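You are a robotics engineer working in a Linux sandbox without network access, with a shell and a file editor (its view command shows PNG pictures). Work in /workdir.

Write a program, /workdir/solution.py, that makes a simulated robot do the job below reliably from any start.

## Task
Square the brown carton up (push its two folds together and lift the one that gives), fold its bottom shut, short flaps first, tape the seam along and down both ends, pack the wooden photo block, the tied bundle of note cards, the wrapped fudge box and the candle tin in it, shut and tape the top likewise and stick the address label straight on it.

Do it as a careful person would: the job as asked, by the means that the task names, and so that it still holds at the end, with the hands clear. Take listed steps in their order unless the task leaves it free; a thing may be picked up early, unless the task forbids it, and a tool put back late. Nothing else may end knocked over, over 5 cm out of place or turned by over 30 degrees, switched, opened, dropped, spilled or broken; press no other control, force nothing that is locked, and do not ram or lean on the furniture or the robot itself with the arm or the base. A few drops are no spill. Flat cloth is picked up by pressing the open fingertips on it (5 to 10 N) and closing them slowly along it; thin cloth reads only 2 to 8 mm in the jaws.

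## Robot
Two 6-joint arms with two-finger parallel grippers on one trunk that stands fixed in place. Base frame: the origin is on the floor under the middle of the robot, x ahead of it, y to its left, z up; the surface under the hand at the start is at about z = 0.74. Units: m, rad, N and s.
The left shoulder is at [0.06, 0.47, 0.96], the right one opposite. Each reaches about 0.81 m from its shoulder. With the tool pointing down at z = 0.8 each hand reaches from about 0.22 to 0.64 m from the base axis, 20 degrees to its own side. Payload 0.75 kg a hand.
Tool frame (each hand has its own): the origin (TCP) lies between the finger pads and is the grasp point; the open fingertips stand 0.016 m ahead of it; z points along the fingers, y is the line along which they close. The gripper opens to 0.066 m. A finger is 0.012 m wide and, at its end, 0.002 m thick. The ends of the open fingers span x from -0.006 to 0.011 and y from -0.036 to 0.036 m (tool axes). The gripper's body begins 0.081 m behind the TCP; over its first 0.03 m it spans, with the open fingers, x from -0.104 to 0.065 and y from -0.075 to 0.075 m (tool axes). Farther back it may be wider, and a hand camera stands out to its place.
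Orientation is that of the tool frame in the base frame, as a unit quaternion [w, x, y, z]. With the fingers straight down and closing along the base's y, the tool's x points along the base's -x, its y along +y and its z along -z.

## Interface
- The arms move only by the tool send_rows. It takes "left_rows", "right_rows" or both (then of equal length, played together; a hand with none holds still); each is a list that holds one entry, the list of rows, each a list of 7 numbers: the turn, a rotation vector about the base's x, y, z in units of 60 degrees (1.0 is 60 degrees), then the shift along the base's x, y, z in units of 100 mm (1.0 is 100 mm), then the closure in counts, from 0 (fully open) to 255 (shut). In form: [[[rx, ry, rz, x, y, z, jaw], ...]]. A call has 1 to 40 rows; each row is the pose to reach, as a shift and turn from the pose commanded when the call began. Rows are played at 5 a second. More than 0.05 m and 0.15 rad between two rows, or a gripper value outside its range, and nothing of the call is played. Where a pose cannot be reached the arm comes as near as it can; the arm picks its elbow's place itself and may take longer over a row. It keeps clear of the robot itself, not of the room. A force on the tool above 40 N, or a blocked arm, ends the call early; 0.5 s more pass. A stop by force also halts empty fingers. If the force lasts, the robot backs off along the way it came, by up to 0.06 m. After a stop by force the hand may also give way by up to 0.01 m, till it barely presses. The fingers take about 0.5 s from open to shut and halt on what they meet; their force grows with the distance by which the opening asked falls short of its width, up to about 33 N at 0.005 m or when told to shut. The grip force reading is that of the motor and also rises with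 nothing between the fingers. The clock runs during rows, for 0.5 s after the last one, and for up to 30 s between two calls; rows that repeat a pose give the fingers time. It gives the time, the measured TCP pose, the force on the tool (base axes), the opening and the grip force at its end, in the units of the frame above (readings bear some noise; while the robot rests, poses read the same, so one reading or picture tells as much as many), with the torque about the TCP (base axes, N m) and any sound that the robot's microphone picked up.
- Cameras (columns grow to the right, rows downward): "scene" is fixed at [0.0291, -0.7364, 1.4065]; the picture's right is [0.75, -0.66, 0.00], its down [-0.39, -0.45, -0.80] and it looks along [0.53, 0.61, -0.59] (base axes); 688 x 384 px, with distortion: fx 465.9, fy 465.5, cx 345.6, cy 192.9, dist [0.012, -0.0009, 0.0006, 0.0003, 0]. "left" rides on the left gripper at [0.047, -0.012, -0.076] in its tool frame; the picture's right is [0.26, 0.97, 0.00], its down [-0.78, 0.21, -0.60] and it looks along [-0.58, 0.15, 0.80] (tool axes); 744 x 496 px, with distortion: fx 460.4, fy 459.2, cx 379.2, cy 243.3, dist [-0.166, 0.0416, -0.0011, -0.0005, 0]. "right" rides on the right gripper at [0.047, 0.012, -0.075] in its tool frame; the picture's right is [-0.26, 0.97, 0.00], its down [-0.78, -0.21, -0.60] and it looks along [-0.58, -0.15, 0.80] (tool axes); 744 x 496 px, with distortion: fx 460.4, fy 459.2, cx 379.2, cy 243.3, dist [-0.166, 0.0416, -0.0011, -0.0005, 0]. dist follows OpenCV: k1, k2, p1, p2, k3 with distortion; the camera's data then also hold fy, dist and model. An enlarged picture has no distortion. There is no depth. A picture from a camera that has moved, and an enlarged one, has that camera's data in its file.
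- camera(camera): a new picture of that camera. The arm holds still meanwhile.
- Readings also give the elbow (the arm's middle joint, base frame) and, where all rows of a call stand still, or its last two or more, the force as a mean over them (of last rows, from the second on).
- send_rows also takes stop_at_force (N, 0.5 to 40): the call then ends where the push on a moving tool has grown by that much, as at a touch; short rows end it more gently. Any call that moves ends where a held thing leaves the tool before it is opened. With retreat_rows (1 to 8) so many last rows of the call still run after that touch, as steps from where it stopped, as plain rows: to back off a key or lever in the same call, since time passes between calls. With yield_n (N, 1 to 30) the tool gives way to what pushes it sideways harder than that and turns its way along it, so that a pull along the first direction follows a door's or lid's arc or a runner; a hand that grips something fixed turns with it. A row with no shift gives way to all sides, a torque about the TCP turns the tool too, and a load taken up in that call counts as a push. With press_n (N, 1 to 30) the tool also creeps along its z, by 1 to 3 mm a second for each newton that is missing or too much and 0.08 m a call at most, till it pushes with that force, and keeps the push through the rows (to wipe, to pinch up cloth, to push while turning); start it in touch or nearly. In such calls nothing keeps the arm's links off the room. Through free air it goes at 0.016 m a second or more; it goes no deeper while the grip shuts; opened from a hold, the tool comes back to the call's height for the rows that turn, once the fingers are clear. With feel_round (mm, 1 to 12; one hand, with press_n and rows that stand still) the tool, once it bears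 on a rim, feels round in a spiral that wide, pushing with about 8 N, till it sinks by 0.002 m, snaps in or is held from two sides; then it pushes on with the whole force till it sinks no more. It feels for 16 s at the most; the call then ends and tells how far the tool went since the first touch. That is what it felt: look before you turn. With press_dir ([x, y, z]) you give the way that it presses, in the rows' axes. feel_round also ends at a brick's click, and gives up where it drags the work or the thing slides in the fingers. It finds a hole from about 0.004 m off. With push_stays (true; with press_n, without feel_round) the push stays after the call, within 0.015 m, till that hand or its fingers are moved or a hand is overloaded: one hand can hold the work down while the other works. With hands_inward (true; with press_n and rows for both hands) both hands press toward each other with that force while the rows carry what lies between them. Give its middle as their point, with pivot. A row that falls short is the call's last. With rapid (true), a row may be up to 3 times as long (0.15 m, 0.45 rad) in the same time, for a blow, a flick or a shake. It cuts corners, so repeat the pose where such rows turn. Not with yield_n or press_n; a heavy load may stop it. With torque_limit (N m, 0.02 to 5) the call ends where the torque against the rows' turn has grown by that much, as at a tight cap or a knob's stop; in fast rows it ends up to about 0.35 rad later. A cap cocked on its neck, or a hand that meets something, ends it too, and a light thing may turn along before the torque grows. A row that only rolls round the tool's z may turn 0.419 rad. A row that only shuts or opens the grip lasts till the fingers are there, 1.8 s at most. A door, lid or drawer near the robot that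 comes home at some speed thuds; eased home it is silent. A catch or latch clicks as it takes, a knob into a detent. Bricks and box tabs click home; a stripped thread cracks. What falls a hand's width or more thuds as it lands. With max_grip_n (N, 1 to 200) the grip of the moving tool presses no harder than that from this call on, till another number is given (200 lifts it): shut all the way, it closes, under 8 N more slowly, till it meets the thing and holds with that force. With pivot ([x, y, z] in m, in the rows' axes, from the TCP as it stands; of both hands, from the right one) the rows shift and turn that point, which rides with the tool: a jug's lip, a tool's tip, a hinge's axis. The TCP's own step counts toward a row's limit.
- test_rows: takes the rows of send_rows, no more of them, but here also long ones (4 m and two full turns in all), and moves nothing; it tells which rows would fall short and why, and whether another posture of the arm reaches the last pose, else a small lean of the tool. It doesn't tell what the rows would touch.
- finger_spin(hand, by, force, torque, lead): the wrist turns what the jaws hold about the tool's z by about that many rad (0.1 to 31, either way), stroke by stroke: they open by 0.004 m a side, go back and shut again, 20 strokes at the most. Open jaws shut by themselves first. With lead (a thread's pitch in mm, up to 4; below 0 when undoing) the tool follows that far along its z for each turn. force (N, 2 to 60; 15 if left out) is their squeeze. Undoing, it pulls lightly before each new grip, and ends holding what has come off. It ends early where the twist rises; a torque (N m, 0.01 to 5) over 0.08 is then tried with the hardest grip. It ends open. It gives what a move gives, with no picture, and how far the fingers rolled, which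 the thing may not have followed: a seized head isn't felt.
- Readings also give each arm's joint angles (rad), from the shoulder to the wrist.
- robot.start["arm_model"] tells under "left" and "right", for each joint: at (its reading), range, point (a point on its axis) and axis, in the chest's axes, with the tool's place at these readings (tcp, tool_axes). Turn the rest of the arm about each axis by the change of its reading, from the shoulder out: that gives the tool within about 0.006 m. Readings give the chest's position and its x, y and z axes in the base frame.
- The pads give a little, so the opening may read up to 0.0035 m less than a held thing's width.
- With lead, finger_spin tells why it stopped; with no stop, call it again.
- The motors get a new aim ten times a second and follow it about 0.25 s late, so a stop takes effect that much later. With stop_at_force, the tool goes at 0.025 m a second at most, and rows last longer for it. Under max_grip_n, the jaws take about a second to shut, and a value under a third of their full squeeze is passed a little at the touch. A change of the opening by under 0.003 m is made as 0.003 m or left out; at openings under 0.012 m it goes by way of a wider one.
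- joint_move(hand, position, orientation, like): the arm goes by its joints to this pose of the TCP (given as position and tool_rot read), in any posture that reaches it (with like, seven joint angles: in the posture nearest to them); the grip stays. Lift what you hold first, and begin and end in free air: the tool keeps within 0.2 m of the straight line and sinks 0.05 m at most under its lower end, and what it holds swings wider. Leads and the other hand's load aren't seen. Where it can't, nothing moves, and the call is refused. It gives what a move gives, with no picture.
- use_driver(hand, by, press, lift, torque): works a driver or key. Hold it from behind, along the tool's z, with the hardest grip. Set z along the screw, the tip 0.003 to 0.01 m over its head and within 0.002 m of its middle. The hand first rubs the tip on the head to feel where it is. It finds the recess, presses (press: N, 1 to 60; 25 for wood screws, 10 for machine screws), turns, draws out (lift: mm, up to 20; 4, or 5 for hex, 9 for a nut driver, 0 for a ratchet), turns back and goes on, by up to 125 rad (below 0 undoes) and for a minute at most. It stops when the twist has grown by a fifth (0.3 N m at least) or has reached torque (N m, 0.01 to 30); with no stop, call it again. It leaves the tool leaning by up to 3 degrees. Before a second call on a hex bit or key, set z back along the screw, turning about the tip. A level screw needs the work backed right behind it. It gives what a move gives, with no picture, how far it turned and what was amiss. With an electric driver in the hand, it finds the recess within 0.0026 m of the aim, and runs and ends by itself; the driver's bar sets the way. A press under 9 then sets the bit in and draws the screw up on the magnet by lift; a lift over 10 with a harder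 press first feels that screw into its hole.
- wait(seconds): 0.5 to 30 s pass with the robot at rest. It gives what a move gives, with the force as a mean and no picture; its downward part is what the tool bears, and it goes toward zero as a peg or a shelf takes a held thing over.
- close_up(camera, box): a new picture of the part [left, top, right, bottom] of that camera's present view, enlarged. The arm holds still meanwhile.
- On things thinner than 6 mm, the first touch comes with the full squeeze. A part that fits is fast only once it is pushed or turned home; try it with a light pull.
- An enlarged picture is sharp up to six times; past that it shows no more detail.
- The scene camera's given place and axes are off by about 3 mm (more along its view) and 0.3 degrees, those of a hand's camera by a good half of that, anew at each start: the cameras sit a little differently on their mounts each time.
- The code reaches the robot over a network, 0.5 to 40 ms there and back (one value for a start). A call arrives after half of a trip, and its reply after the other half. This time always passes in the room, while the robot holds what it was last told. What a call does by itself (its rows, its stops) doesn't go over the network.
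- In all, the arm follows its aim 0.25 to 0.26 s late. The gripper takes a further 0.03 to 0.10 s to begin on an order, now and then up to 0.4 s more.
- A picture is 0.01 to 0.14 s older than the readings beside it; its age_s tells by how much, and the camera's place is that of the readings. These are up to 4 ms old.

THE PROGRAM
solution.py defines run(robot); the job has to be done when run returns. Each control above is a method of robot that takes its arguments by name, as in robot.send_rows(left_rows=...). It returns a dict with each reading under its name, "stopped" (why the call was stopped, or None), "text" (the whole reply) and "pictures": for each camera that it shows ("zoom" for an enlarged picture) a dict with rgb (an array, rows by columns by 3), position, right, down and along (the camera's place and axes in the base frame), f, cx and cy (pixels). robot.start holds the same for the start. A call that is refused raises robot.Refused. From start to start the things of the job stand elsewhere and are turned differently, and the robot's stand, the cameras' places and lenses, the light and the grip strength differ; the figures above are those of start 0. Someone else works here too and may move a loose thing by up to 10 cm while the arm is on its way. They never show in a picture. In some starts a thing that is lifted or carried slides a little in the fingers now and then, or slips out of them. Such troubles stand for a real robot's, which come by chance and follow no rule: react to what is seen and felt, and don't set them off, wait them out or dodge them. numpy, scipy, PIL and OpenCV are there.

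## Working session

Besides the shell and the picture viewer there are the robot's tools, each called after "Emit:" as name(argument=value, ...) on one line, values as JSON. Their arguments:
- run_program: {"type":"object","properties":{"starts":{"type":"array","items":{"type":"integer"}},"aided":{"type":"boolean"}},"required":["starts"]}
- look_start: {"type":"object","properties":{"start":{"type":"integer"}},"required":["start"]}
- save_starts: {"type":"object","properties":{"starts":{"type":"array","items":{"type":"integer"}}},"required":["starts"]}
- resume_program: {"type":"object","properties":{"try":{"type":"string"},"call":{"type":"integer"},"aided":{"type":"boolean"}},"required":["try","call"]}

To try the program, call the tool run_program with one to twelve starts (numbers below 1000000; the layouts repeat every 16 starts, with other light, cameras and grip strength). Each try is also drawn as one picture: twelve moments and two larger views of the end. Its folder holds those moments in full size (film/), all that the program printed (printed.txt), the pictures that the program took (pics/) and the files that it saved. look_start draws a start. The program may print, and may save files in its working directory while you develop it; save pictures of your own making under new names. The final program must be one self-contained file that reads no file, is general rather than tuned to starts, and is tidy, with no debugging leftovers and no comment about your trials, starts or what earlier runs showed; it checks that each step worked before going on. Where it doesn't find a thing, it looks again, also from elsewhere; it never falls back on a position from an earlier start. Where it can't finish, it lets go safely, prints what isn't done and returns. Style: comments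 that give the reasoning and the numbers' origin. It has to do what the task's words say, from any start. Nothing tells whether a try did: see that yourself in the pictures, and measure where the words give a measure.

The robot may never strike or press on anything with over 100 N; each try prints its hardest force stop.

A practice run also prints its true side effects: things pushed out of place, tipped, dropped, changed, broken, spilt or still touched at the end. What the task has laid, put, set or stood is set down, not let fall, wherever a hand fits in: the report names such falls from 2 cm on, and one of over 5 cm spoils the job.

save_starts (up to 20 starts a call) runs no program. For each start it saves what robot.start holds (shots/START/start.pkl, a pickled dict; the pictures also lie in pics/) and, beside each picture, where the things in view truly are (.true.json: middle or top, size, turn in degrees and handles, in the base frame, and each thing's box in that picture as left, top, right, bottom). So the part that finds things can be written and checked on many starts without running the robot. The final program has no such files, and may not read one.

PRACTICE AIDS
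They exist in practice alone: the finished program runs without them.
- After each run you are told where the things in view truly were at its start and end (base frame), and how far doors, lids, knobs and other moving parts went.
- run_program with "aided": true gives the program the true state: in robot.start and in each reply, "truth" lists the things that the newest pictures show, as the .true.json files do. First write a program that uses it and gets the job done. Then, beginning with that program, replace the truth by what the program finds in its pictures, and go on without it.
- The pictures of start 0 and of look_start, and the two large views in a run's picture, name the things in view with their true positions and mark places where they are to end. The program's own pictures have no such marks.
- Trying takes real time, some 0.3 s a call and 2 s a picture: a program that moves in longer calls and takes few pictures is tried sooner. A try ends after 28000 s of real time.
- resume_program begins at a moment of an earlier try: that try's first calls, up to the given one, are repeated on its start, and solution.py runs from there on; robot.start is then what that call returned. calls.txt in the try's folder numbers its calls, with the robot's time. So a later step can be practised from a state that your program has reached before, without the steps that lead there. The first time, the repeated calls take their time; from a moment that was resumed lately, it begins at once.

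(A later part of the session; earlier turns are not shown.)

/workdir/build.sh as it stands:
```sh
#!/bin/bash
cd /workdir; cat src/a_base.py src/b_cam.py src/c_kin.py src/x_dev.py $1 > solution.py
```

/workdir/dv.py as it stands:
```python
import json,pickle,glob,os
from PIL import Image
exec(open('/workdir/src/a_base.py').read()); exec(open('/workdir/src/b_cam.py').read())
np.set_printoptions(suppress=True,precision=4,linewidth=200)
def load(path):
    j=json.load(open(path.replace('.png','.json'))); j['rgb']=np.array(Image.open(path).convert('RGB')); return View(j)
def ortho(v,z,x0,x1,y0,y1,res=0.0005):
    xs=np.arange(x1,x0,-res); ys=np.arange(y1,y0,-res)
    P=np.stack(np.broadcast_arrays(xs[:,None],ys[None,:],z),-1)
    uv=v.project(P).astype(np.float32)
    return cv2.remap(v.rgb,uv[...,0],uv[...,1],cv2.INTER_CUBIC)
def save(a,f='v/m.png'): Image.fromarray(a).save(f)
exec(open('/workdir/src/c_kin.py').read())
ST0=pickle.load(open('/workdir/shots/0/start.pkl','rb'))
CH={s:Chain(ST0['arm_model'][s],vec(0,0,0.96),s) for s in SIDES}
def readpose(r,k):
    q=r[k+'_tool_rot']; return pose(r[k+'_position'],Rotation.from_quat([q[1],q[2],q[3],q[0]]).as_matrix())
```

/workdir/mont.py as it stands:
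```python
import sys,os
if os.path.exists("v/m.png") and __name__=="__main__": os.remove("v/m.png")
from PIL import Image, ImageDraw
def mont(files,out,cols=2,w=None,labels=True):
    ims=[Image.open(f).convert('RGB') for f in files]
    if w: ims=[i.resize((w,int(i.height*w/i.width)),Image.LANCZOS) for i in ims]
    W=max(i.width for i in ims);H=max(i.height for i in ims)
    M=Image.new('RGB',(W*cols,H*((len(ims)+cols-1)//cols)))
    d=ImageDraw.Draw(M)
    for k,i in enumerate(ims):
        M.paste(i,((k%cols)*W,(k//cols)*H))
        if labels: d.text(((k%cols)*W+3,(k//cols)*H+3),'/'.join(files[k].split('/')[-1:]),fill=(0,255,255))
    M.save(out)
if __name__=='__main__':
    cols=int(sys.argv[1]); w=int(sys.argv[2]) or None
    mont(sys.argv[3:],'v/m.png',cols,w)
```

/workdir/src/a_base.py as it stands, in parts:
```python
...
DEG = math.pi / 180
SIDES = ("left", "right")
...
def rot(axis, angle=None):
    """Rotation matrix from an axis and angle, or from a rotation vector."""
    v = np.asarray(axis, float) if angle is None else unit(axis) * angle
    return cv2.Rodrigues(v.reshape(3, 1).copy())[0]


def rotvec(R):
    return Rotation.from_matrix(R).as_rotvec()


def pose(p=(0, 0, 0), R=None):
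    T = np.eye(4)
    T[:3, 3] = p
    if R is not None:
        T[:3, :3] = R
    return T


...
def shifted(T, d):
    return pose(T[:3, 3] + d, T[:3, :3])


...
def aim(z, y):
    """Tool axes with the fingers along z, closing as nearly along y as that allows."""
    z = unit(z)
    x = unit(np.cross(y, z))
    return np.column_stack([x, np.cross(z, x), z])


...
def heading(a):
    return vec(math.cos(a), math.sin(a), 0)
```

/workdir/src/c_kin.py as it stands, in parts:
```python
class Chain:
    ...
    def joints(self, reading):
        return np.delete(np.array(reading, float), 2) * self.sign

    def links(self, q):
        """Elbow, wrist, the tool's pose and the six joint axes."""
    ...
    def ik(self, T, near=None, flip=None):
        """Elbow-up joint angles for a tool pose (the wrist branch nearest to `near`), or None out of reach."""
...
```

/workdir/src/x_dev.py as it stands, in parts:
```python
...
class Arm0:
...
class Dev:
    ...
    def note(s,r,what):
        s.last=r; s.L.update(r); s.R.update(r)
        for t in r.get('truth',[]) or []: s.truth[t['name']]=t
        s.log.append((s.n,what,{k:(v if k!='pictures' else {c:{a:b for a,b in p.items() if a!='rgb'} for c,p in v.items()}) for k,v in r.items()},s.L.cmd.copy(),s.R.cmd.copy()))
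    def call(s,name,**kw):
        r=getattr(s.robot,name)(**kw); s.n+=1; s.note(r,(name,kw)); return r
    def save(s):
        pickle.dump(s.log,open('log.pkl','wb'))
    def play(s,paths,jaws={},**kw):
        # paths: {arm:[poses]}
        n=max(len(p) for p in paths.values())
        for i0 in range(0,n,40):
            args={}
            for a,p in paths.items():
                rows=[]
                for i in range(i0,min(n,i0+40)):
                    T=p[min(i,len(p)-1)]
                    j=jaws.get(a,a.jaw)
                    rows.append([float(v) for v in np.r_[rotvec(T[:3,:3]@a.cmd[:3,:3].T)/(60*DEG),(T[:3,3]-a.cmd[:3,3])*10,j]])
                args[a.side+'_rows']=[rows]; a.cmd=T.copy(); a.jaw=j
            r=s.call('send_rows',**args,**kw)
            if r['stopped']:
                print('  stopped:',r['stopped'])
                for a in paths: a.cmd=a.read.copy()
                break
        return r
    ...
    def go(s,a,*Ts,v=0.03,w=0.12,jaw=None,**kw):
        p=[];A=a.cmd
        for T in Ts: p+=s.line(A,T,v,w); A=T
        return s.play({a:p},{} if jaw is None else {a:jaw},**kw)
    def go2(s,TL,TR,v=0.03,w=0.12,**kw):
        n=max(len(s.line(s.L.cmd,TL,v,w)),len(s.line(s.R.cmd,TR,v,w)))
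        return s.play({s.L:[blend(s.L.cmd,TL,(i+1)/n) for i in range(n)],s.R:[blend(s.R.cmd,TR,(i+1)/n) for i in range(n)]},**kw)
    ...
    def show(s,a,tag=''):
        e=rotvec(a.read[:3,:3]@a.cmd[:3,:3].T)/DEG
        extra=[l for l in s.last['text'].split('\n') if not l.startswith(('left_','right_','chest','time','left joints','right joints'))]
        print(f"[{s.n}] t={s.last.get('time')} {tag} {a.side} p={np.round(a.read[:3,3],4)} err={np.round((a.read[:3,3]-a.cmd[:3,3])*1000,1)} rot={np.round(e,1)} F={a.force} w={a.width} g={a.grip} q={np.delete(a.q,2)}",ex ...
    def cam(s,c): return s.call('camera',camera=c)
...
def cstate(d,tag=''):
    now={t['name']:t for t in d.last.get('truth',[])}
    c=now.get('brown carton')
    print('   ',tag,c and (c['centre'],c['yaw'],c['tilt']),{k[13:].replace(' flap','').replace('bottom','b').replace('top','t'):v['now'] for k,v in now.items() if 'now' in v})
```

Emit:
run_program(starts=[7], aided=true)

```text
start 7: the program ran to its end; ended at 31 s after 28 calls; force stops 0; side effects: none; picture: runs/005_start7/film.png
truly, at the start (base frame, m): brown carton middle [0.386, -0.067, 0.742], turned -82.0 degrees; wooden photo block middle [0.324, 0.089, 0.752], turned -87.0 degrees; brown carton inside top [0.345, -0.073, 0.813], turned -82.0 degrees; tied bundle of note cards middle [0.449, 0.167, 0.75], turned -148.0 degrees; wrapped fudge box middle [0.354, 0.162, 0.757], turned -88.0 degrees; candle tin middle [0.413, 0.276, 0.757], turned 54.0 degrees; address label middle [0.611, 0.119, 0.815], turned -84.0 degrees; brown carton left bottom flap middle [0.303, -0.048, 0.748], turned to 0.0 degrees (shut 90.0, open 0.0); brown carton front bottom flap middle [0.303, -0.079, 0.742], turned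 to 0.0 degrees (shut 90.0, open 0.0); brown carton left wall middle [0.382, -0.037, 0.748], turned to 2.0 degrees (shut 90.0, open 0.0); brown carton back bottom flap middle [0.324, -0.217, 0.751], turned to 0.0 degrees (shut 90.0, open 0.0); brown carton back wall middle [0.407, -0.205, 0.751], turned to 178.0 degrees (shut 90.0, open 0.0); brown carton right bottom flap middle [0.332, -0.246, 0.744], turned to -0.0 degrees (shut 90.0, open 0.0); brown carton right wall middle [0.411, -0.235, 0.744], turned to 2.0 degrees (shut 90.0, open 0.0); brown carton left top flap middle [0.461, -0.025, 0.748], turned to 0.0 degrees (shut 90.0, open 0.0); brown carton front top flap middle [0.469, -0.054, 0.742], turned to 0.0 degrees (shut 90.0, open 0.0)
truly, at the end (base frame, m): brown carton middle [0.379, -0.05, 0.742], turned -78.0 degrees; wooden photo block middle [0.323, 0.091, 0.752], turned -87.0 degrees; brown carton inside top [0.338, -0.058, 0.813], turned -78.0 degrees; tied bundle of note cards middle [0.449, 0.167, 0.75], turned -148.0 degrees; wrapped fudge box middle [0.354, 0.162, 0.757], turned -88.0 degrees; candle tin middle [0.413, 0.276, 0.757], turned 54.0 degrees; address label middle [0.611, 0.119, 0.815], turned -84.0 degrees; brown carton left wall middle [0.373, -0.02, 0.748], turned to 2.0 degrees (shut 90.0, open 0.0); brown carton left top flap middle [0.451, -0.004, 0.748], turned to 0.0 degrees (shut 90.0, open 0.0); brown carton left bottom flap middle [0.294, -0.037, 0.748], turned to 0.0 degrees (shut 90.0, open 0.0); brown carton front top flap middle [0.461, -0.033, 0.742], turned to 0.0 degrees (shut 90.0, open 0.0); brown carton front bottom flap middle [0.297, -0.067, 0.742], turned to 0.0 degrees (shut 90.0, open 0.0); brown carton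 back wall middle [0.407, -0.187, 0.751], turned to 178.0 degrees (shut 90.0, open 0.0); brown carton right wall middle [0.413, -0.217, 0.744], turned to 2.0 degrees (shut 90.0, open 0.0); brown carton right bottom flap middle [0.335, -0.233, 0.744], turned to -0.0 degrees (shut 90.0, open 0.0); brown carton back bottom flap middle [0.325, -0.204, 0.751], turned to 0.0 degrees (shut 90.0, open 0.0)
truly, parts that move: brown carton left bottom flap turns from 90 (shut) to 0 (open) degrees: 0 at the start, 0 to 0 on the way, 0 at the end; brown carton front bottom flap turns from 90 (shut) to 0 (open) degrees: 0 at the start, 0 to 0 on the way, 0 at the end; brown carton left wall turns from 90 (shut) to 0 (open) degrees: 2 at the start, 2 to 2 on the way, 2 at the end; brown carton back bottom flap turns from 90 (shut) to 0 (open) degrees: 0 at the start, 0 to 0 on the way, 0 at the end; brown carton back wall turns from 90 (shut) to 0 (open) degrees: 178 at the start, 178 to 178 on the way, 178 at the end; brown carton right bottom flap turns from 90 (shut) to 0 (open) degrees: -0 at the start, -0 to -0 on the way, -0 at the end; brown carton right wall turns from 90 (shut) to 0 (open) degrees: 2 at the start, 2 to 2 on the way, 2 at the end; brown carton left top flap turns from 90 (shut) to 0 (open) degrees: 0 at the start, 0 to 0 on the way, 0 at the end
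ack b': 0.0}
[17] t=16.5  left p=[0.3744 0.0435 0.7683] err=[1.9 3.6 2.3] rot=[-0.1 -0.2  0.1] F=[-3.1  3.7  1.5] w=0.0659 g=0.1 q=[ 0.843  0.691  1.63   0.538  0.506 -1.018] 
[17] t=16.5  right p=[ 0.4126 -0.2842  0.8122] err=[-3.4 -3.6 -8.2] rot=[-0.6  1.1 -0. ] F=[ 0.6 -1.3 -3. ] w=0.0659 g=0.1 q=[ 0.276  0.414  1.965  0.604  0.819 -1.862] 
    30 ([0.379, -0.05, 0.742], -78.0, 0) {'left wall': 2.0, 'left t': 0.0, 'right wall': 2.0, 'right b': -0.0, 'back wall': 178.0, 'left b': 0.0, 'front t': 0.0, 'back b': 0.0, 'right t': -0.0}
[19] t=19.5  left p=[0.3745 0.043  0.7684] err=[2.  3.1 2.4] rot=[-0.1 -0.3 -0.1] F=[-2.6  2.9  1.6] w=0.0659 g=0.0 q=[ 0.843  0.693  1.628  0.538  0.506 -1.018] 
[19] t=19.5  right p=[ 0.4079 -0.2388  0.8562] err=[ -1.7  -3.8 -10.2] rot=[-0.9  1.1  0.1] F=[-1.1 -0.2 -3.4] w=0.0659 g=0.0 q=[ 0.393  0.342  1.89   0.543  0.895 -1.658] 
    60 ([0.379, -0.05, 0.742], -78.0, 0) {'left wall': 2.0, 'left t': 0.0, 'right wall': 2.0, 'left b': 0.0, 'back wall': 178.0, 'front t': 0.0, 'right b': -0.0, 'back b': 0.0, 'front b': 0.0}
[21] t=22.5  left p=[0.3744 0.0424 0.7687] err=[1.9 2.5 2.7] rot=[-0.1 -0.3 -0.1] F=[-2.2  2.9  0.7] w=0.0659 g=0.0 q=[ 0.843  0.693  1.628  0.538  0.506 -1.018] 
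[21] t=22.5  right p=[ 0.4002 -0.1762  0.8816] err=[-0.7 -3.5 -1.6] rot=[-0.6  0.1  0.3] F=[-4.5 -3.1  0.1] w=0.0659 g=0.0 q=[ 0.543  0.344  1.785  0.504  0.908 -1.464] 
    90 ([0.379, -0.05, 0.742], -78.0, 0) {'left wall': 2.0, 'left t': 0.0, 'left b': 0.0, 'front t': 0.0, 'back wall': 178.0, 'front b': 0.0, 'right wall': 2.0, 'back b': 0.0, 'back t': 0.0}
[23] t=24.4  left p=[0.3744 0.0422 0.7687] err=[1.9 2.3 2.7] rot=[-0.1 -0.3 -0.1] F=[-2.9  3.   0. ] w=0.0659 g=0.0 q=[ 0.843  0.693  1.627  0.538  0.506 -1.018] 
[23] t=24.4  right p=[ 0.3967 -0.1459  0.8766] err=[ 0.4 -5.4 -2.4] rot=[-0.7  0.2  0.3] F=[-4.2 -3.6 -0.1] w=0.0659 g=0.2 q=[ 0.607  0.389  1.73   0.494  0.89  -1.395] 
    105 ([0.379, -0.05, 0.742], -78.0, 0) {'left wall': 2.0, 'left t': 0.0, 'left b': 0.0, 'front t': 0.0, 'back wall': 178.0, 'front b': 0.0, 'right wall': 2.0, 'back b': 0.0, 'back t': 0.0}
     ([0.379, -0.05, 0.742], -78.0, 0) {'left wall': 2.0, 'left t': 0.0, 'left b': 0.0, 'front t': 0.0, 'front b': 0.0, 'back wall': 178.0, 'right wall': 2.0, 'right b': -0.0, 'back b': 0.0}
     ([0.379, -0.05, 0.742], -78.0, 0) {'left wall': 2.0, 'left t': 0.0, 'left b': 0.0, 'front t': 0.0, 'front b': 0.0, 'back wall': 178.0, 'right wall': 2.0, 'right b': -0.0, 'back b': 0.0}
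```

```bash
cd /workdir; head -c 2600 runs/005_start7/printed.txt | cut -c1-200; ls runs/005_start7/pics/*.png | xargs -n1 basename | tr '\n' ' '; python3 mont.py 3 500 $(ls runs/005_start7/pics/*_left.png | tail -2) $(ls runs/005_start7/pics/*_scene.png | sed -n 2p) $(ls runs/005_start7/pics/*_right.png | tail -2) $(ls runs/005_start7/pics/*_scene.png | sed -n 4p)
```

```text
/workdir/runs/005_start7 True
[2] t=4.9  left p=[0.3697 0.0604 0.7773] err=[1.3 1.9 2.8] rot=[-0.7  0.7 -0.4] F=[ 0.3 -1.6  1.7] w=0.0659 g=0.1 q=[ 0.824  0.635  1.702  0.56   0.506 -1.065] 
[2] t=4.9  right p=[ 0.4221 -0.3286  0.7849] err=[-1.   2.6 10.4] rot=[0.5 1.5 0.6] F=[ 1.4 -0.1  1.5] w=0.0659 g=0.1 q=[ 0.148  0.489  1.965  0.634  0.82  -2.039] 
  stopped: stopped in row 6 (left hand): the force on the tool changed by as much as was asked; the commanded pose now lies on the row's line, as far along as the tool got
[3] t=6.6  left p=[0.3697 0.0597 0.766 ] err=[0. 0. 0.] rot=[0. 0. 0.] F=[-0.7 -0.2  1.5] w=0.0659 g=0.0 q=[ 0.824  0.663  1.702  0.592  0.48  -1.089] ["stopped in row 6 (left hand): the force on the 
  stopped: stopped in row 9 (right hand): the force on the tool changed by as much as was asked; the commanded pose now lies on the row's line, as far along as the tool got
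[4] t=8.9  right p=[ 0.4223 -0.329   0.7631] err=[0. 0. 0.] rot=[0. 0. 0.] F=[-1.3  0.2  1.7] w=0.0659 g=0.0 q=[ 0.147  0.546  1.967  0.67   0.773 -2.089] ["stopped in row 9 (right hand): the force on
[5] t=9.9  left p=[0.3696 0.06   0.7661] err=[-0.1  0.3  0.1] rot=[ 0.1  0.  -0.2] F=[ 0.5 -1.7  0.6] w=0.0659 g=0.1 q=[ 0.824  0.661  1.702  0.588  0.483 -1.087] 
[5] t=9.9  right p=[ 0.4223 -0.329   0.7631] err=[0. 0. 0.] rot=[-0.2 -0.   0.1] F=[ 0.6 -0.8  0.4] w=0.0659 g=0.1 q=[ 0.147  0.546  1.965  0.67   0.773 -2.087] 
     ([0.386, -0.067, 0.742], -82.0, 0) {'right wall': 2.0, 'left wall': 2.0, 'right b': -0.0, 'back wall': 178.0, 'left t': 0.0, 'left b': 0.0, 'right t': -0.0, 'back b': 0.0}
[9] t=11.6  left p=[0.3743 0.044  0.7686] err=[1.8 4.1 2.6] rot=[-0.1 -0.2  0.1] F=[-4.   4.4  1.6] w=0.0659 g=0.1 q=[ 0.841  0.691  1.634  0.539  0.504 -1.019] 
[9] t=11.6  right p=[ 0.4189 -0.311   0.7633] err=[-0.6 -1.8  0.2] rot=[-0.3  0.1  0.1] F=[-1.6 -0.8  1.4] w=0.0659 g=0.0 q=[ 0.195  0.545  1.967  0.679  0.756 -2.051] 
     ([0.384, -0.06, 0.742], -81.0, 0) {'left wall': 2.0, 'right wall': 2.0, 'left t': 0.0, 'right b': -0.0, 'back wall': 178.0, 'left b': 0.0, 'right t': -0.0, 'front t': 0.0, 'back b': 0.0}
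[11] t=12.8  left p=[0.3743 0.0437 0.7686] err=[1.8 3.8 2.6] rot=[-0.1 -0.2  0.1] F=[-3.   4.1  1.6] w=0.0659 g=0.1 q=[ 0.841  0.691  1.632  0.539  0.504 -1.019] 
[11] t=12.8  right p=[ 0.416  -0.3     0.7635] err=[-1.8 -2.7  0.4] rot=[
000_left.png 000_right.png 000_scene.png 007_left.png 008_right.png 009_scene.png 011_scene.png 013_scene.png 014_left.png 015_right.png 017_scene.png 019_scene.png 021_scene.png 023_scene.png 025_scene.png 027_scene.png 030_scene.png 
```

View /workdir/v/m.png

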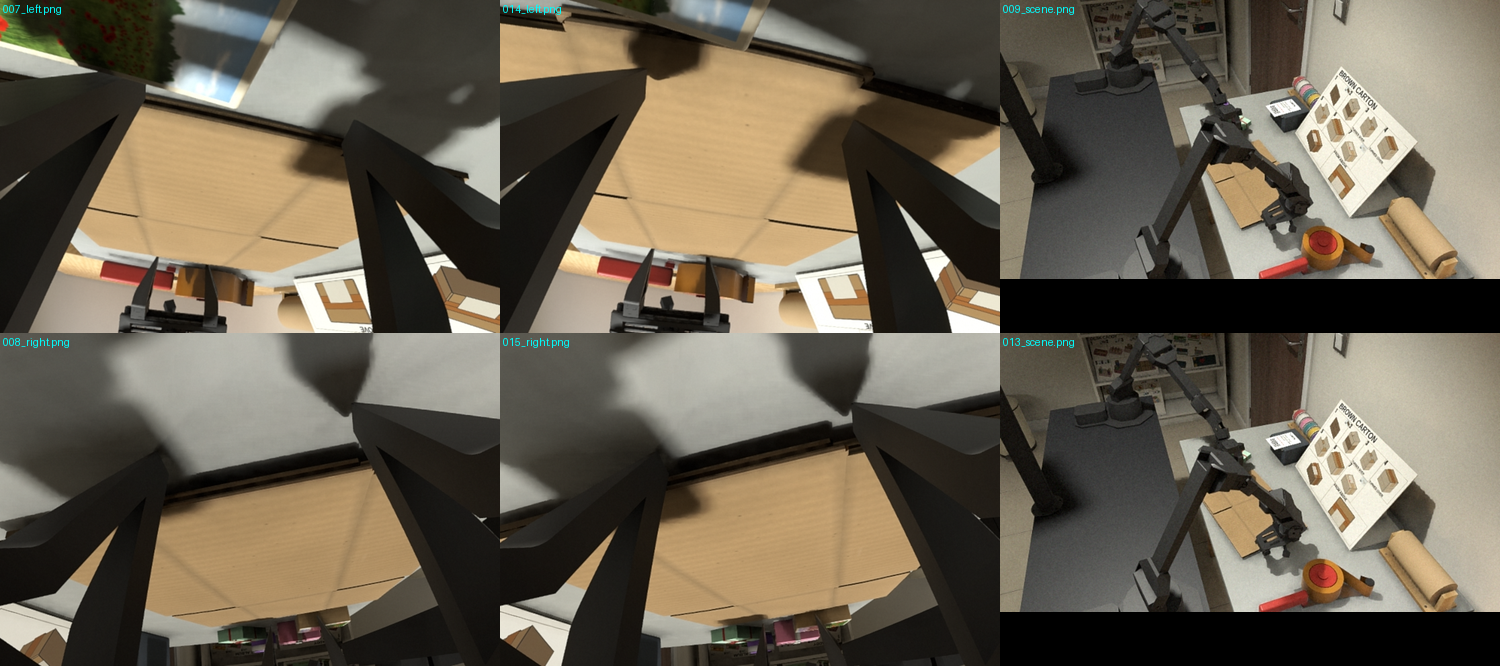

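```bash
cd /workdir; cat > stiff.py <<'E'
from dv import *
D=[]
for run in ['003_start0','004_start0']:
  log=pickle.load(open(f'runs/{run}/log.pkl','rb'))
  for n,w,r,cl,cr in log[1:]:
    if 'left_position' in r:
      for s,c in zip(SIDES,(cl,cr)):
        ch=CH[s]; q=ch.joints(r[s+'_joint angles']); qc=ch.ik(c,q)
        if qc is None: continue
        e,wr,T,ax=ch.links(q); pts=[ch.shoulder,ch.shoulder,e,wr,wr,wr]
        F=np.array(r[s+'_contact_force']); M=np.array(r[s+'_ft_torque'])
        tau=np.array([a@(np.cross(T[:3,3]-p,F)+M) for a,p in zip(ax,pts)])
        D.append(np.r_[q-qc,tau])
        if s=='right' and run[2]=='3' or (run[2]=='4' and s=='left'): print(run[2],n,s,np.round((q-qc)*1000),np.round(tau,2))
D=np.array(D)
for j in range(6):
    k=np.polyfit(D[:,j],D[:,6+j],1); print(j,k,np.std(D[:,6+j]-np.polyval(k,D[:,j])))
E
python3 stiff.py
```

```text
3 1 right [  5.  -8.  11.  -6. -11.   2.] [ 0.66  0.44  1.55  0.    0.91 -0.06]
3 3 right [-0.  1. -4. 17.  9.  7.] [0.01 0.45 1.46 0.12 0.81 0.04]
3 5 right [ -5.   9. -15.  11.  20.   1.] [-0.04  1.14  1.88  0.01  1.66 -0.01]
3 8 right [  7.  17.  10. -11.  -3.   5.] [ 0.22  0.81 -0.57 -0.01 -0.78 -0.06]
3 10 right [ 1. 12. -6. -9. 10.  7.] [ 0.05  0.12 -1.35 -0.16 -0.82 -0.03]
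3 12 right [ 3. -5. 10. 12.  1.  1.] [0.19 0.56 1.87 0.07 1.02 0.03]
3 13 right [  2.  11. -11.   6.  38.   9.] [ 0.46  0.86  2.2  -0.15  1.37  0.02]
3 15 right [-12.  17.  -9.  16.   3. -20.] [-0.23 -0.29 -1.64 -0.09 -1.   -0.04]
3 16 right [-12. -19. -11. -40.  41.  33.] [-0.09 -0.65 -0.91  0.2  -0.1   0.03]
3 18 right [ -5. -10.  14.   9.  -1. -10.] [-0.02  0.36  1.68 -0.02  0.92 -0.02]
3 19 right [-5. -8. 11.  9.  4. -7.] [-0.    0.35  1.64  0.01  0.86 -0.04]
3 21 right [-5. -8.  9.  9.  4. -7.] [-0.09  0.18  1.29 -0.1   0.69 -0.07]
3 23 right [-3. -8.  7.  9.  4. -7.] [ 0.07  0.03  0.86  0.03  0.54 -0.05]
3 24 right [-5. -5. 14.  1. 11.  8.] [ 0.46 -0.36  1.05 -0.31  0.69  0.04]
3 26 right [-5.  0.  9.  1. 16.  7.] [ 0.4  -0.29  0.6  -0.15  0.46  0.02]
3 28 right [-5.  0.  7.  1. 16.  7.] [ 0.32 -0.2   0.64 -0.18  0.42  0.03]
4 1 left [ 2.  9. -7. -8. 40. -8.] [-0.5   0.49  1.89  0.28  1.64 -0.03]
4 2 left [  2. -28. -23. -15.  44.   4.] [-1.87 -8.   -3.65 -0.88  0.51  0.3 ]
4 3 left [ -2. -29. -27. -18.  36.   6.] [-1.56 -9.32 -4.6  -0.89  0.19  0.38]
4 4 left [ -2. -33. -31. -17.  36.   7.] [ -1.42 -10.45  -5.21  -0.91  -0.03   0.36]
4 5 left [ -2. -39. -30. -13.  39.   3.] [ -0.92 -12.21  -5.66  -0.83  -0.06   0.29]
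4 6 left [ -2. -49. -28. -12.  40.   6.] [ -1.04 -13.1   -5.39  -0.62   0.49   0.39]
4 7 left [ -2. -58. -24. -12.  41.   7.] [ -0.46 -14.34  -5.86  -0.7    0.46   0.31]
4 8 left [ -2. -65. -19. -15.  39.  11.] [ -1.21 -15.72  -6.35  -0.82   0.67   0.39]
0 [ 3.0995 -0.1352] 0.5363344203542189
1 [225.1535  -0.0328] 1.910839926996776
2 [127.3552   0.0504] 1.602551058880274
3 [ 5.5791 -0.0835] 0.30180027920104796
4 [6.6082 0.2422] 0.7193130567650571
5 [1.622  0.0344] 0.12925079041110615
```

```bash
cd /workdir; python3 - <<'E'
s=open('src/x_dev.py').read()
s=s.replace("""                for a in paths: a.cmd=a.read.copy()
""","""                for a in paths: a.cmd=a.read.copy()
""")
s+='''
import builtins
_LOG=open('out.txt','w')
def print(*a): builtins.print(*a,file=_LOG,flush=True)
def tipT(p,Rm): return pose(p-Rm[:,2]*0.016,Rm)
def tip(T): return T[:3,3]+T[:3,2]*0.016
def touch(d,arms,dirn=-Z,step=0.004,most=12):
    todo=list(arms)
    for k in range(most):
        before={a:a.read[:3,3].copy() for a in todo}
        d.play({a:[shifted(a.cmd,dirn*step)] for a in todo})
        for a in list(todo):
            m=(a.read[:3,3]-before[a])@dirn
            print('touch',a.side,round(m*1000,1),np.round(tip(a.read),4),a.force)
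            if m<0.4*step and k>0: todo.remove(a)
        if not todo: break
def resume(robot,run,call):
    log=pickle.load(open(f'/workdir/runs/{run}/log.pkl','rb'))
    d=Dev.__new__(Dev); d.robot=robot; d.truth={}; d.log=[]
    d.L=Arm0('left',log[0][2]); d.R=Arm0('right',log[0][2])
    for n,w,r,cl,cr in log:
        if n>call: break
        d.n=n; d.L.cmd=cl; d.R.cmd=cr; d.note(r,w)
        if w[0]=='send_rows':
            for a in (d.L,d.R):
                if a.side+'_rows' in w[1]: a.jaw=w[1][a.side+'_rows'][0][-1][6]
    return d
'''
open('src/x_dev.py','w').write(s)
E
cat > e2.py <<'E'
def run(robot):
    d=Dev(robot); R=d.R; L=d.L
    c=d.truth['brown carton']; c0=np.array(c['centre']); c0[2]=0.74
    ex=heading(c['yaw']*DEG); ey=np.cross(Z,ex)
    lf=c0-0.1*ex; hinge=c0+0.1*ex+Z*0.003; rf=c0+0.24*ex
    tl=20*DEG; tr=30*DEG
    RL=aim(ex*math.sin(tl)-Z*math.cos(tl),ey); RR=aim(-ex*math.sin(tr)-Z*math.cos(tr),-ey)
    d.go2(tipT(lf-0.02*ex+0.1*Z,RL),tipT(rf+0.02*ex+0.1*Z,RR))
    d.go2(tipT(lf-0.02*ex+0.02*Z,RL),tipT(rf+0.02*ex+0.015*Z,RR)); d.show(L); d.show(R)
    touch(d,[L,R])
    d.cam('left'); d.cam('right')
    d.go2(shifted(L.cmd,0.02*ex),shifted(R.cmd,-0.02*ex+0.003*Z),v=0.005); d.show(L); d.show(R); d.cam('scene'); cstate(d)
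    d.go(R,shifted(R.cmd,-0.014*ex),v=0.005); d.show(L); d.show(R); d.cam('scene'); cstate(d)
    d.cam('left'); d.cam('right')
    p0=tip(R.cmd); rad=(p0-hinge)@ex; print(rad); hinge[2]=p0[2]
    for a0,a1 in [(0,10),(10,30),(30,60),(60,90),(90,105)]:
        P=[tipT(hinge+rad*(ex*math.cos(a*DEG)+Z*math.sin(a*DEG)),RR) for a in np.arange(a0+2.5,a1+.1,2.5)]
        d.play({R:P}); d.show(L); d.show(R); d.cam('scene'); cstate(d,a1)
    d.go(R,shifted(R.cmd,0.1*ex+0.05*Z)); d.cam('scene'); cstate(d)
    d.call('wait',seconds=5); d.cam('scene'); cstate(d)
    d.save()
E
./build.sh e2.py; cat > last.sh <<'E'
#!/bin/bash
ls -d /workdir/runs/*_* | sort -V | tail -${1:-1}
E
chmod +x last.sh
```

```text
(no output)
```

Emit:
run_program(starts=[7], aided=true)

```text
start 7: the program ran to its end; ended at 32 s after 31 calls; force stops 1, the hardest at 40 N; side effects: none; picture: runs/006_start7/film.png
truly, at the start (base frame, m): brown carton middle [0.386, -0.067, 0.742], turned -82.0 degrees; wooden photo block middle [0.324, 0.089, 0.752], turned -87.0 degrees; brown carton inside top [0.345, -0.073, 0.813], turned -82.0 degrees; tied bundle of note cards middle [0.449, 0.167, 0.75], turned -148.0 degrees; wrapped fudge box middle [0.354, 0.162, 0.757], turned -88.0 degrees; candle tin middle [0.413, 0.276, 0.757], turned 54.0 degrees; address label middle [0.611, 0.119, 0.815], turned -84.0 degrees; brown carton left bottom flap middle [0.303, -0.048, 0.748], turned to 0.0 degrees (shut 90.0, open 0.0); brown carton front bottom flap middle [0.303, -0.079, 0.742], turned to 0.0 degrees (shut 90.0, open 0.0); brown carton left wall middle [0.382, -0.037, 0.748], turned to 2.0 degrees (shut 90.0, open 0.0); brown carton back bottom flap middle [0.324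, -0.217, 0.751], turned to 0.0 degrees (shut 90.0, open 0.0); brown carton back wall middle [0.407, -0.205, 0.751], turned to 178.0 degrees (shut 90.0, open 0.0); brown carton right bottom flap middle [0.332, -0.246, 0.744], turned to -0.0 degrees (shut 90.0, open 0.0); brown carton right wall middle [0.411, -0.235, 0.744], turned to 2.0 degrees (shut 90.0, open 0.0); brown carton left top flap middle [0.461, -0.025, 0.748], turned to 0.0 degrees (shut 90.0, open 0.0); brown carton front top flap middle [0.469, -0.054, 0.742], turned to 0.0 degrees (shut 90.0, open 0.0)
truly, at the end (base frame, m): brown carton middle [0.385, -0.063, 0.742], turned -81.0 degrees; wooden photo block middle [0.323, 0.094, 0.752], turned -86.0 degrees; brown carton inside top [0.343, -0.07, 0.813], turned -81.0 degrees; tied bundle of note cards middle [0.449, 0.167, 0.75], turned -148.0 degrees; wrapped fudge box middle [0.354, 0.162, 0.757], turned -88.0 degrees; candle tin middle [0.413, 0.276, 0.757], turned 54.0 degrees; address label middle [0.611, 0.119, 0.815], turned -84.0 degrees; brown carton left wall middle [0.38, -0.034, 0.748], turned to 2.0 degrees (shut 90.0, open 0.0); brown carton left top flap middle [0.459, -0.021, 0.748], turned to 0.0 degrees (shut 90.0, open 0.0); brown carton left bottom flap middle [0.301, -0.046, 0.748], turned to 0.0 degrees (shut 90.0, open 0.0); brown carton front top flap middle [0.468, -0.05, 0.742], turned to 0.0 degrees (shut 90.0, open 0.0); brown carton front bottom flap middle [0.302, -0.076, 0.742], turned to 0.0 degrees (shut 90.0, open 0.0); brown carton back wall middle [0.407, -0.202, 0.751], turned to 178.0 degrees (shut 90.0, open 0.0); brown carton right wall middle [0.411, -0.232, 0.744], turned to 2.0 degrees (shut 90.0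, open 0.0); brown carton back bottom flap middle [0.324, -0.214, 0.751], turned to 0.0 degrees (shut 90.0, open 0.0); brown carton right bottom flap middle [0.332, -0.244, 0.744], turned to -0.0 degrees (shut 90.0, open 0.0)
truly, parts that move: brown carton left bottom flap turns from 90 (shut) to 0 (open) degrees: 0 at the start, 0 to 0 on the way, 0 at the end; brown carton front bottom flap turns from 90 (shut) to 0 (open) degrees: 0 at the start, 0 to 0 on the way, 0 at the end; brown carton left wall turns from 90 (shut) to 0 (open) degrees: 2 at the start, 2 to 2 on the way, 2 at the end; brown carton back bottom flap turns from 90 (shut) to 0 (open) degrees: 0 at the start, 0 to 0 on the way, 0 at the end; brown carton back wall turns from 90 (shut) to 0 (open) degrees: 178 at the start, 178 to 178 on the way, 178 at the end; brown carton right bottom flap turns from 90 (shut) to 0 (open) degrees: -0 at the start, -0 to -0 on the way, -0 at the end; brown carton right wall turns from 90 (shut) to 0 (open) degrees: 2 at the start, 2 to 2 on the way, 2 at the end; brown carton left top flap turns from 90 (shut) to 0 (open) degrees: 0 at the start, 0 to 0 on the way, 0 at the end
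```

```bash
cd /workdir; r=$(./last.sh); cut -c1-150 $r/out.txt;  python3 mont.py 4 380 $(ls $r/pics/*_left.png | tail -2) $(ls $r/pics/*_right.png | tail -2) $(ls $r/pics/*_scene.png | tail -8)
```

```text
[2] t=4.8  left p=[0.3699 0.06   0.777 ] err=[1.4 2.7 2. ] rot=[-0.4  1.   0.1] F=[-0.1 -1.1  1.6] w=0.0659 g=0.1 q=[ 0.845  0.656  1.628  0.37   0.6 
[2] t=4.8  right p=[ 0.4217 -0.329   0.7792] err=[-1.6  3.4 10.3] rot=[0.5 1.5 1. ] F=[ 1.4 -0.1  1.5] w=0.0659 g=0.1 q=[ 0.108  0.525  1.965  0.738  
touch left 3.0 [0.3709 0.0541 0.759 ] [ 0.3 -0.5  2.1]
touch right 5.6 [ 0.4198 -0.3212  0.7598] [0.7 0.  2.5]
touch left 3.8 [0.3705 0.0543 0.7552] [-0.1 -1.3  1.5]
touch right 4.7 [ 0.4191 -0.3214  0.7552] [-0.5  0.1  2.8]
touch left 3.2 [0.3702 0.054  0.752 ] [ 0.8 -1.7  1.4]
touch right 3.7 [ 0.4193 -0.3214  0.7514] [0.4 0.3 1.8]
touch left 2.8 [0.3701 0.0541 0.7492] [ 0.4 -1.9  2.3]
touch right 1.7 [ 0.4195 -0.3214  0.7498] [-1.3 -0.7  6.8]
touch left 4.0 [0.3698 0.0543 0.7452] [ 0.6 -1.1  2. ]
touch right 0.1 [ 0.4201 -0.3215  0.7497] [-7.4 -3.  19.6]
touch left 3.3 [0.3695 0.0543 0.7419] [0.3 0.9 5.9]
touch left 0.0 [0.3696 0.0541 0.7419] [-2.9  8.4 13.3]
  stopped: stopped in row 5 (left hand): the force on the tool passed its limit at 40 N (the readings are from after the stop); the commanded pose is 
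[12] t=12.0  left p=[0.3738 0.0524 0.7562] err=[0. 0. 0.] rot=[0. 0. 0.] F=[ 1.7 -2.   3.4] w=0.0659 g=0.0 q=[ 0.846  0.726  1.574  0.377  0.597 -0.86
[12] t=12.0  right p=[ 0.4212 -0.3286  0.764 ] err=[0. 0. 0.] rot=[0. 0. 0.] F=[-2.  -2.3  7.1] w=0.0653 g=0.1 q=[ 0.103  0.565  1.969  0.78   0.822 -
     ([0.386, -0.067, 0.742], -82.0, 0) {'left wall': 2.0, 'right wall': 2.0, 'left t': 0.0, 'right b': -0.0, 'left b': 0.0, 'back wall': 178.0, 'righ
[14] t=13.2  left p=[0.3736 0.0528 0.7563] err=[-0.2  0.4  0.1] rot=[ 0.1  0.1 -0. ] F=[-0.4 -0.2  0.1] w=0.0659 g=0.0 q=[ 0.846  0.726  1.574  0.374 
[14] t=13.2  right p=[ 0.4207 -0.3158  0.7641] err=[ 1.4 -1.1  0.1] rot=[-0.  -0.5  0.2] F=[-1.2 -0.6  0.4] w=0.0659 g=0.0 q=[ 0.14   0.564  1.97   0.
     ([0.385, -0.063, 0.742], -81.0, 0) {'left wall': 2.0, 'right wall': 2.0, 'right b': -0.0, 'left t': 0.0, 'back wall': 178.0, 'left b': 0.0, 'righ
0.1416869318038697
[18] t=14.7  left p=[0.3734 0.053  0.7563] err=[-0.4  0.6  0.1] rot=[ 0.1  0.1 -0.2] F=[-0.2  0.   0.2] w=0.0659 g=0.1 q=[ 0.846  0.726  1.574  0.372 
[18] t=14.7  right p=[ 0.4233 -0.3155  0.7825] err=[ 2.8 -3.4 -6.3] rot=[ 0.   0.2 -0.5] F=[ 2.9  0.3 -2.9] w=0.0659 g=0.1 q=[ 0.145  0.508  1.977  0.
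    10 ([0.385, -0.063, 0.742], -81.0, 0) {'left wall': 2.0, 'right wall': 2.0, 'left t': 0.0, 'right b': -0.0, 'back wall': 178.0, 'left b': 0.0, 'ri
[20] t=16.9  left p=[0.3733 0.0532 0.7563] err=[-0.5  0.8  0.1] rot=[ 0.2  0.1 -0.3] F=[-1.4  0.3  0. ] w=0.0659 g=0.1 q=[ 0.846  0.726  1.574  0.37  
[20] t=16.9  right p=[ 0.4163 -0.2997  0.827 ] err=[-1.8 -4.2 -8. ] rot=[-0.2  0.8 -0.3] F=[-0.7  0.4 -3.7] w=0.0659 g=0.1 q=[ 0.19   0.391  1.976  0.
    30 ([0.385, -0.063, 0.742], -81.0, 0) {'left wall': 2.0, 'right wall': 2.0, 'left t': 0.0, 'left b': 0.0, 'back wall': 178.0, 'right b': -0.0, 'ri
[22] t=19.9  left p=[0.3733 0.0532 0.7564] err=[-0.5  0.8  0.2] rot=[ 0.2  0.1 -0.3] F=[-0.1  0.5  1.1] w=0.0659 g=0.1 q=[ 0.846  0.726  1.573  0.37  
[22] t=19.9  right p=[ 0.4113 -0.2479  0.8773] err=[ 0.4 -3.8 -9.6] rot=[-0.4  1.  -0.3] F=[ 0.6 -0.1 -3.9] w=0.0659 g=0.0 q=[ 0.326  0.304  1.902  0.
    60 ([0.385, -0.063, 0.742], -81.0, 0) {'left wall': 2.0, 'left t': 0.0, 'left b': 0.0, 'right wall': 2.0, 'back wall': 178.0, 'front t': 0.0, 'fro
[24] t=22.9  left p=[0.3734 0.0532 0.7564] err=[-0.4  0.8  0.2] rot=[ 0.2  0.1 -0.3] F=[-1.5  0.8  0.2] w=0.0659 g=0.0 q=[ 0.846  0.726  1.573  0.37  
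[24] t=22.9  right p=[ 0.4036 -0.1789  0.9035] err=[ 2.6 -5.  -2.3] rot=[-0.3 -0.  -0.1] F=[-4.  -2.4  0.8] w=0.0659 g=0.1 q=[ 0.496  0.305  1.794  0.
    90 ([0.385, -0.063, 0.742], -81.0, 0) {'left wall': 2.0, 'left t': 0.0, 'left b': 0.0, 'front t': 0.0, 'front b': 0.0, 'back wall': 178.0, 'right 
[26] t=24.7  left p=[0.3734 0.0532 0.7564] err=[-0.4  0.8  0.2] rot=[ 0.2  0.1 -0.3] F=[-0.3  0.1 -0.5] w=0.0659 g=0.1 q=[ 0.846  0.726  1.573  0.37  
[26] t=24.7  right p=[ 0.3993 -0.1426  0.8983] err=[ 3.4 -5.  -2.7] rot=[-0.4 -0.1 -0.1] F=[-5.1 -4.1  0.6] w=0.0659 g=0.1 q=[ 0.578  0.356  1.733  0.
    105 ([0.385, -0.063, 0.742], -81.0, 0) {'left wall': 2.0, 'left t': 0.0, 'left b': 0.0, 'front t': 0.0, 'front b': 0.0, 'back wall': 178.0, 'right
     ([0.385, -0.063, 0.742], -81.0, 0) {'left wall': 2.0, 'left t': 0.0, 'left b': 0.0, 'front t': 0.0, 'front b': 0.0, 'back wall': 178.0, 'right wa
     ([0.385, -0.063, 0.742], -81.0, 0) {'left wall': 2.0, 'left t': 0.0, 'left b': 0.0, 'front t': 0.0, 'front b': 0.0, 'back wall': 178.0, 'right wa
```

View /workdir/v/m.png

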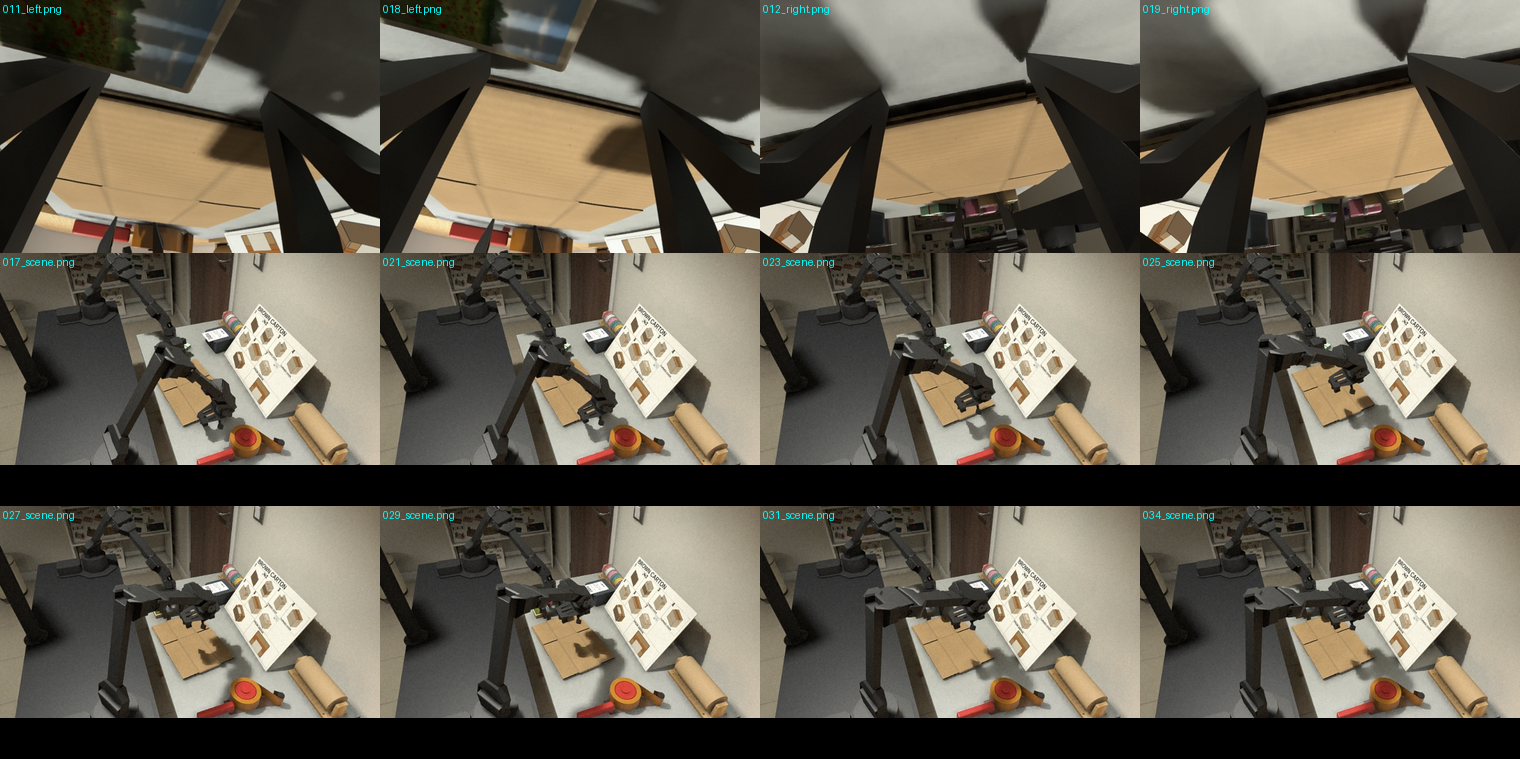

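```bash
cd /workdir; cat >> src/x_dev.py <<'E'
def settle(d,goals,tol=0.001,n=4):
    for k in range(n):
        P={}
        for a,G in goals.items():
            e=G[:3,3]-a.read[:3,3]; w=rotvec(G[:3,:3]@a.read[:3,:3].T)
            if np.linalg.norm(e)>tol: P[a]=[pose(a.cmd[:3,3]+np.clip(e,-.02,.02)*0.9,rot(w*0.7)@a.cmd[:3,:3])]
        if not P: break
        d.play(P)
def touch(d,arms,dirn=-Z,step=0.003,most=14):
    todo=list(arms); f0={a:a.force@-dirn for a in arms}
    for k in range(most):
        before={a:a.read[:3,3].copy() for a in todo}
        d.play({a:[shifted(a.cmd,dirn*step)] for a in todo})
        for a in list(todo):
            m=(a.read[:3,3]-before[a])@dirn; f=a.force@-dirn-f0[a]
            if (m<0.4*step and k>0 and f>2) or f>5:
                todo.remove(a); print('touch',a.side,round(m*1000,1),np.round(tip(a.read),4),a.force)
        if not todo: break
E
cat > e2.py <<'E'
def run(robot):
    d=Dev(robot); R=d.R; L=d.L
    c=d.truth['brown carton']; c0=np.array(c['centre']); c0[2]=0.74
    ex=heading(c['yaw']*DEG); ey=np.cross(Z,ex)
    lf=c0-0.1*ex; hinge=c0+0.1*ex+Z*0.003; rf=c0+0.24*ex
    tl=20*DEG; tr=30*DEG
    RL=aim(ex*math.sin(tl)-Z*math.cos(tl),ey); RR=aim(-ex*math.sin(tr)-Z*math.cos(tr),-ey)
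    d.go2(tipT(lf-0.015*ex+0.1*Z,RL),tipT(rf+0.02*ex+0.1*Z,RR))
    d.go2(tipT(lf-0.015*ex+0.015*Z,RL),tipT(rf+0.02*ex+0.012*Z,RR))
    touch(d,[L,R])
    G={a:shifted(a.read,0.002*Z) for a in (L,R)}
    d.go2(shifted(L.cmd,0.006*Z),shifted(R.cmd,0.006*Z)); settle(d,G); d.show(L); d.show(R)
    d.go2(shifted(L.cmd,0.012*ex),shifted(R.cmd,-0.018*ex),v=0.005); d.show(L); d.show(R); d.cam('scene'); cstate(d)
    d.go(R,shifted(R.cmd,-0.014*ex),v=0.005); d.show(L); d.show(R); d.cam('scene'); cstate(d)
    d.cam('left'); d.cam('right')
    p0=tip(R.cmd); rad=(p0-hinge)@ex; print(rad); hinge[2]=p0[2]
    for a0,a1 in [(0,10),(10,30),(30,60),(60,90),(90,105)]:
        P=[tipT(hinge+rad*(ex*math.cos(a*DEG)+Z*math.sin(a*DEG)),RR) for a in np.arange(a0+2.5,a1+.1,2.5)]
        d.play({R:P}); d.show(R); d.cam('scene'); cstate(d,a1)
    d.go(R,shifted(R.cmd,0.1*ex+0.05*Z)); d.cam('scene'); cstate(d)
    d.call('wait',seconds=5); d.cam('scene'); cstate(d)
    d.save()
E
./build.sh e2.py
```

```text
(no output)
```

Emit:
run_program(starts=[7], aided=true)

```text
start 7: the program crashed; ended at 25 s after 29 calls; force stops 0; side effects: none; picture: runs/007_start7/film.png
truly, at the start (base frame, m): brown carton middle [0.386, -0.067, 0.742], turned -82.0 degrees; wooden photo block middle [0.324, 0.089, 0.752], turned -87.0 degrees; brown carton inside top [0.345, -0.073, 0.813], turned -82.0 degrees; tied bundle of note cards middle [0.449, 0.167, 0.75], turned -148.0 degrees; wrapped fudge box middle [0.354, 0.162, 0.757], turned -88.0 degrees; candle tin middle [0.413, 0.276, 0.757], turned 54.0 degrees; address label middle [0.611, 0.119, 0.815], turned -84.0 degrees; brown carton left bottom flap middle [0.303, -0.048, 0.748], turned to 0.0 degrees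 (shut 90.0, open 0.0); brown carton front bottom flap middle [0.303, -0.079, 0.742], turned to 0.0 degrees (shut 90.0, open 0.0); brown carton left wall middle [0.382, -0.037, 0.748], turned to 2.0 degrees (shut 90.0, open 0.0); brown carton back bottom flap middle [0.324, -0.217, 0.751], turned to 0.0 degrees (shut 90.0, open 0.0); brown carton back wall middle [0.407, -0.205, 0.751], turned to 178.0 degrees (shut 90.0, open 0.0); brown carton right bottom flap middle [0.332, -0.246, 0.744], turned to -0.0 degrees (shut 90.0, open 0.0); brown carton right wall middle [0.411, -0.235, 0.744], turned to 2.0 degrees (shut 90.0, open 0.0); brown carton left top flap middle [0.461, -0.025, 0.748], turned to 0.0 degrees (shut 90.0, open 0.0); brown carton front top flap middle [0.469, -0.054, 0.742], turned to 0.0 degrees (shut 90.0, open 0.0)
truly, at the end (base frame, m): brown carton middle [0.391, -0.054, 0.742], turned -77.0 degrees; wooden photo block middle [0.324, 0.091, 0.752], turned -87.0 degrees; brown carton inside top [0.35, -0.063, 0.814], turned -77.0 degrees; tied bundle of note cards middle [0.449, 0.167, 0.75], turned -148.0 degrees; wrapped fudge box middle [0.354, 0.162, 0.757], turned -88.0 degrees; candle tin middle [0.413, 0.276, 0.757], turned 54.0 degrees; address label middle [0.611, 0.119, 0.815], turned -84.0 degrees; brown carton left wall middle [0.385, -0.025, 0.748], turned to 2.0 degrees (shut 90.0, open 0.0); brown carton left top flap middle [0.463, -0.007, 0.748], turned to 0.1 degrees (shut 90.0, open 0.0); brown carton left bottom flap middle [0.307, -0.042, 0.748], turned to 0.1 degrees (shut 90.0, open 0.0); brown carton front top flap middle [0.473, -0.036, 0.742], turned to -0.0 degrees (shut 90.0, open 0.0); brown carton front bottom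 flap middle [0.309, -0.072, 0.742], turned to -0.0 degrees (shut 90.0, open 0.0); brown carton right wall middle [0.428, -0.22, 0.744], turned to 2.0 degrees (shut 90.0, open 0.0); brown carton back wall middle [0.421, -0.191, 0.751], turned to 178.0 degrees (shut 90.0, open 0.0); brown carton right bottom flap middle [0.35, -0.237, 0.744], turned to -0.0 degrees (shut 90.0, open 0.0); brown carton back bottom flap middle [0.34, -0.209, 0.75], turned to 0.3 degrees (shut 90.0, open 0.0)
truly, parts that move: brown carton left bottom flap turns from 90 (shut) to 0 (open) degrees: 0 at the start, 0 to 0.1 on the way, 0.1 at the end; brown carton front bottom flap turns from 90 (shut) to 0 (open) degrees: 0 at the start, 0 to 0 on the way, -0 at the end; brown carton left wall turns from 90 (shut) to 0 (open) degrees: 2 at the start, 2 to 2.1 on the way, 2 at the end; brown carton back bottom flap turns from 90 (shut) to 0 (open) degrees: 0 at the start, 0 to 0.3 on the way, 0.3 at the end; brown carton back wall turns from 90 (shut) to 0 (open) degrees: 178 at the start, 178 to 178 on the way, 178 at the end; brown carton right bottom flap turns from 90 (shut) to 0 (open) degrees: -0 at the start, -0 to -0 on the way, -0 at the end; brown carton right wall turns from 90 (shut) to 0 (open) degrees: 2 at the start, 2 to 2 on the way, 2 at the end; brown carton left top flap turns from 90 (shut) to 0 (open) degrees: 0 at the start, 0 to 0.1 on the way, 0.1 at the end
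Traceback (most recent call last):
  File "solution.py", line 305, in run
    d.play({R:P}); d.show(R); d.cam('scene'); cstate(d,a1)
    ~~~~~~^^^^^^^
  File "solution.py", line 207, in play
    r=s.call('send_rows',**args,**kw)
  File "solution.py", line 192, in call
    r=getattr(s.robot,name)(**kw); s.n+=1; s.note(r,(name,kw)); return r
Refused: row 1 steps farther than a row can; nothing moved
```

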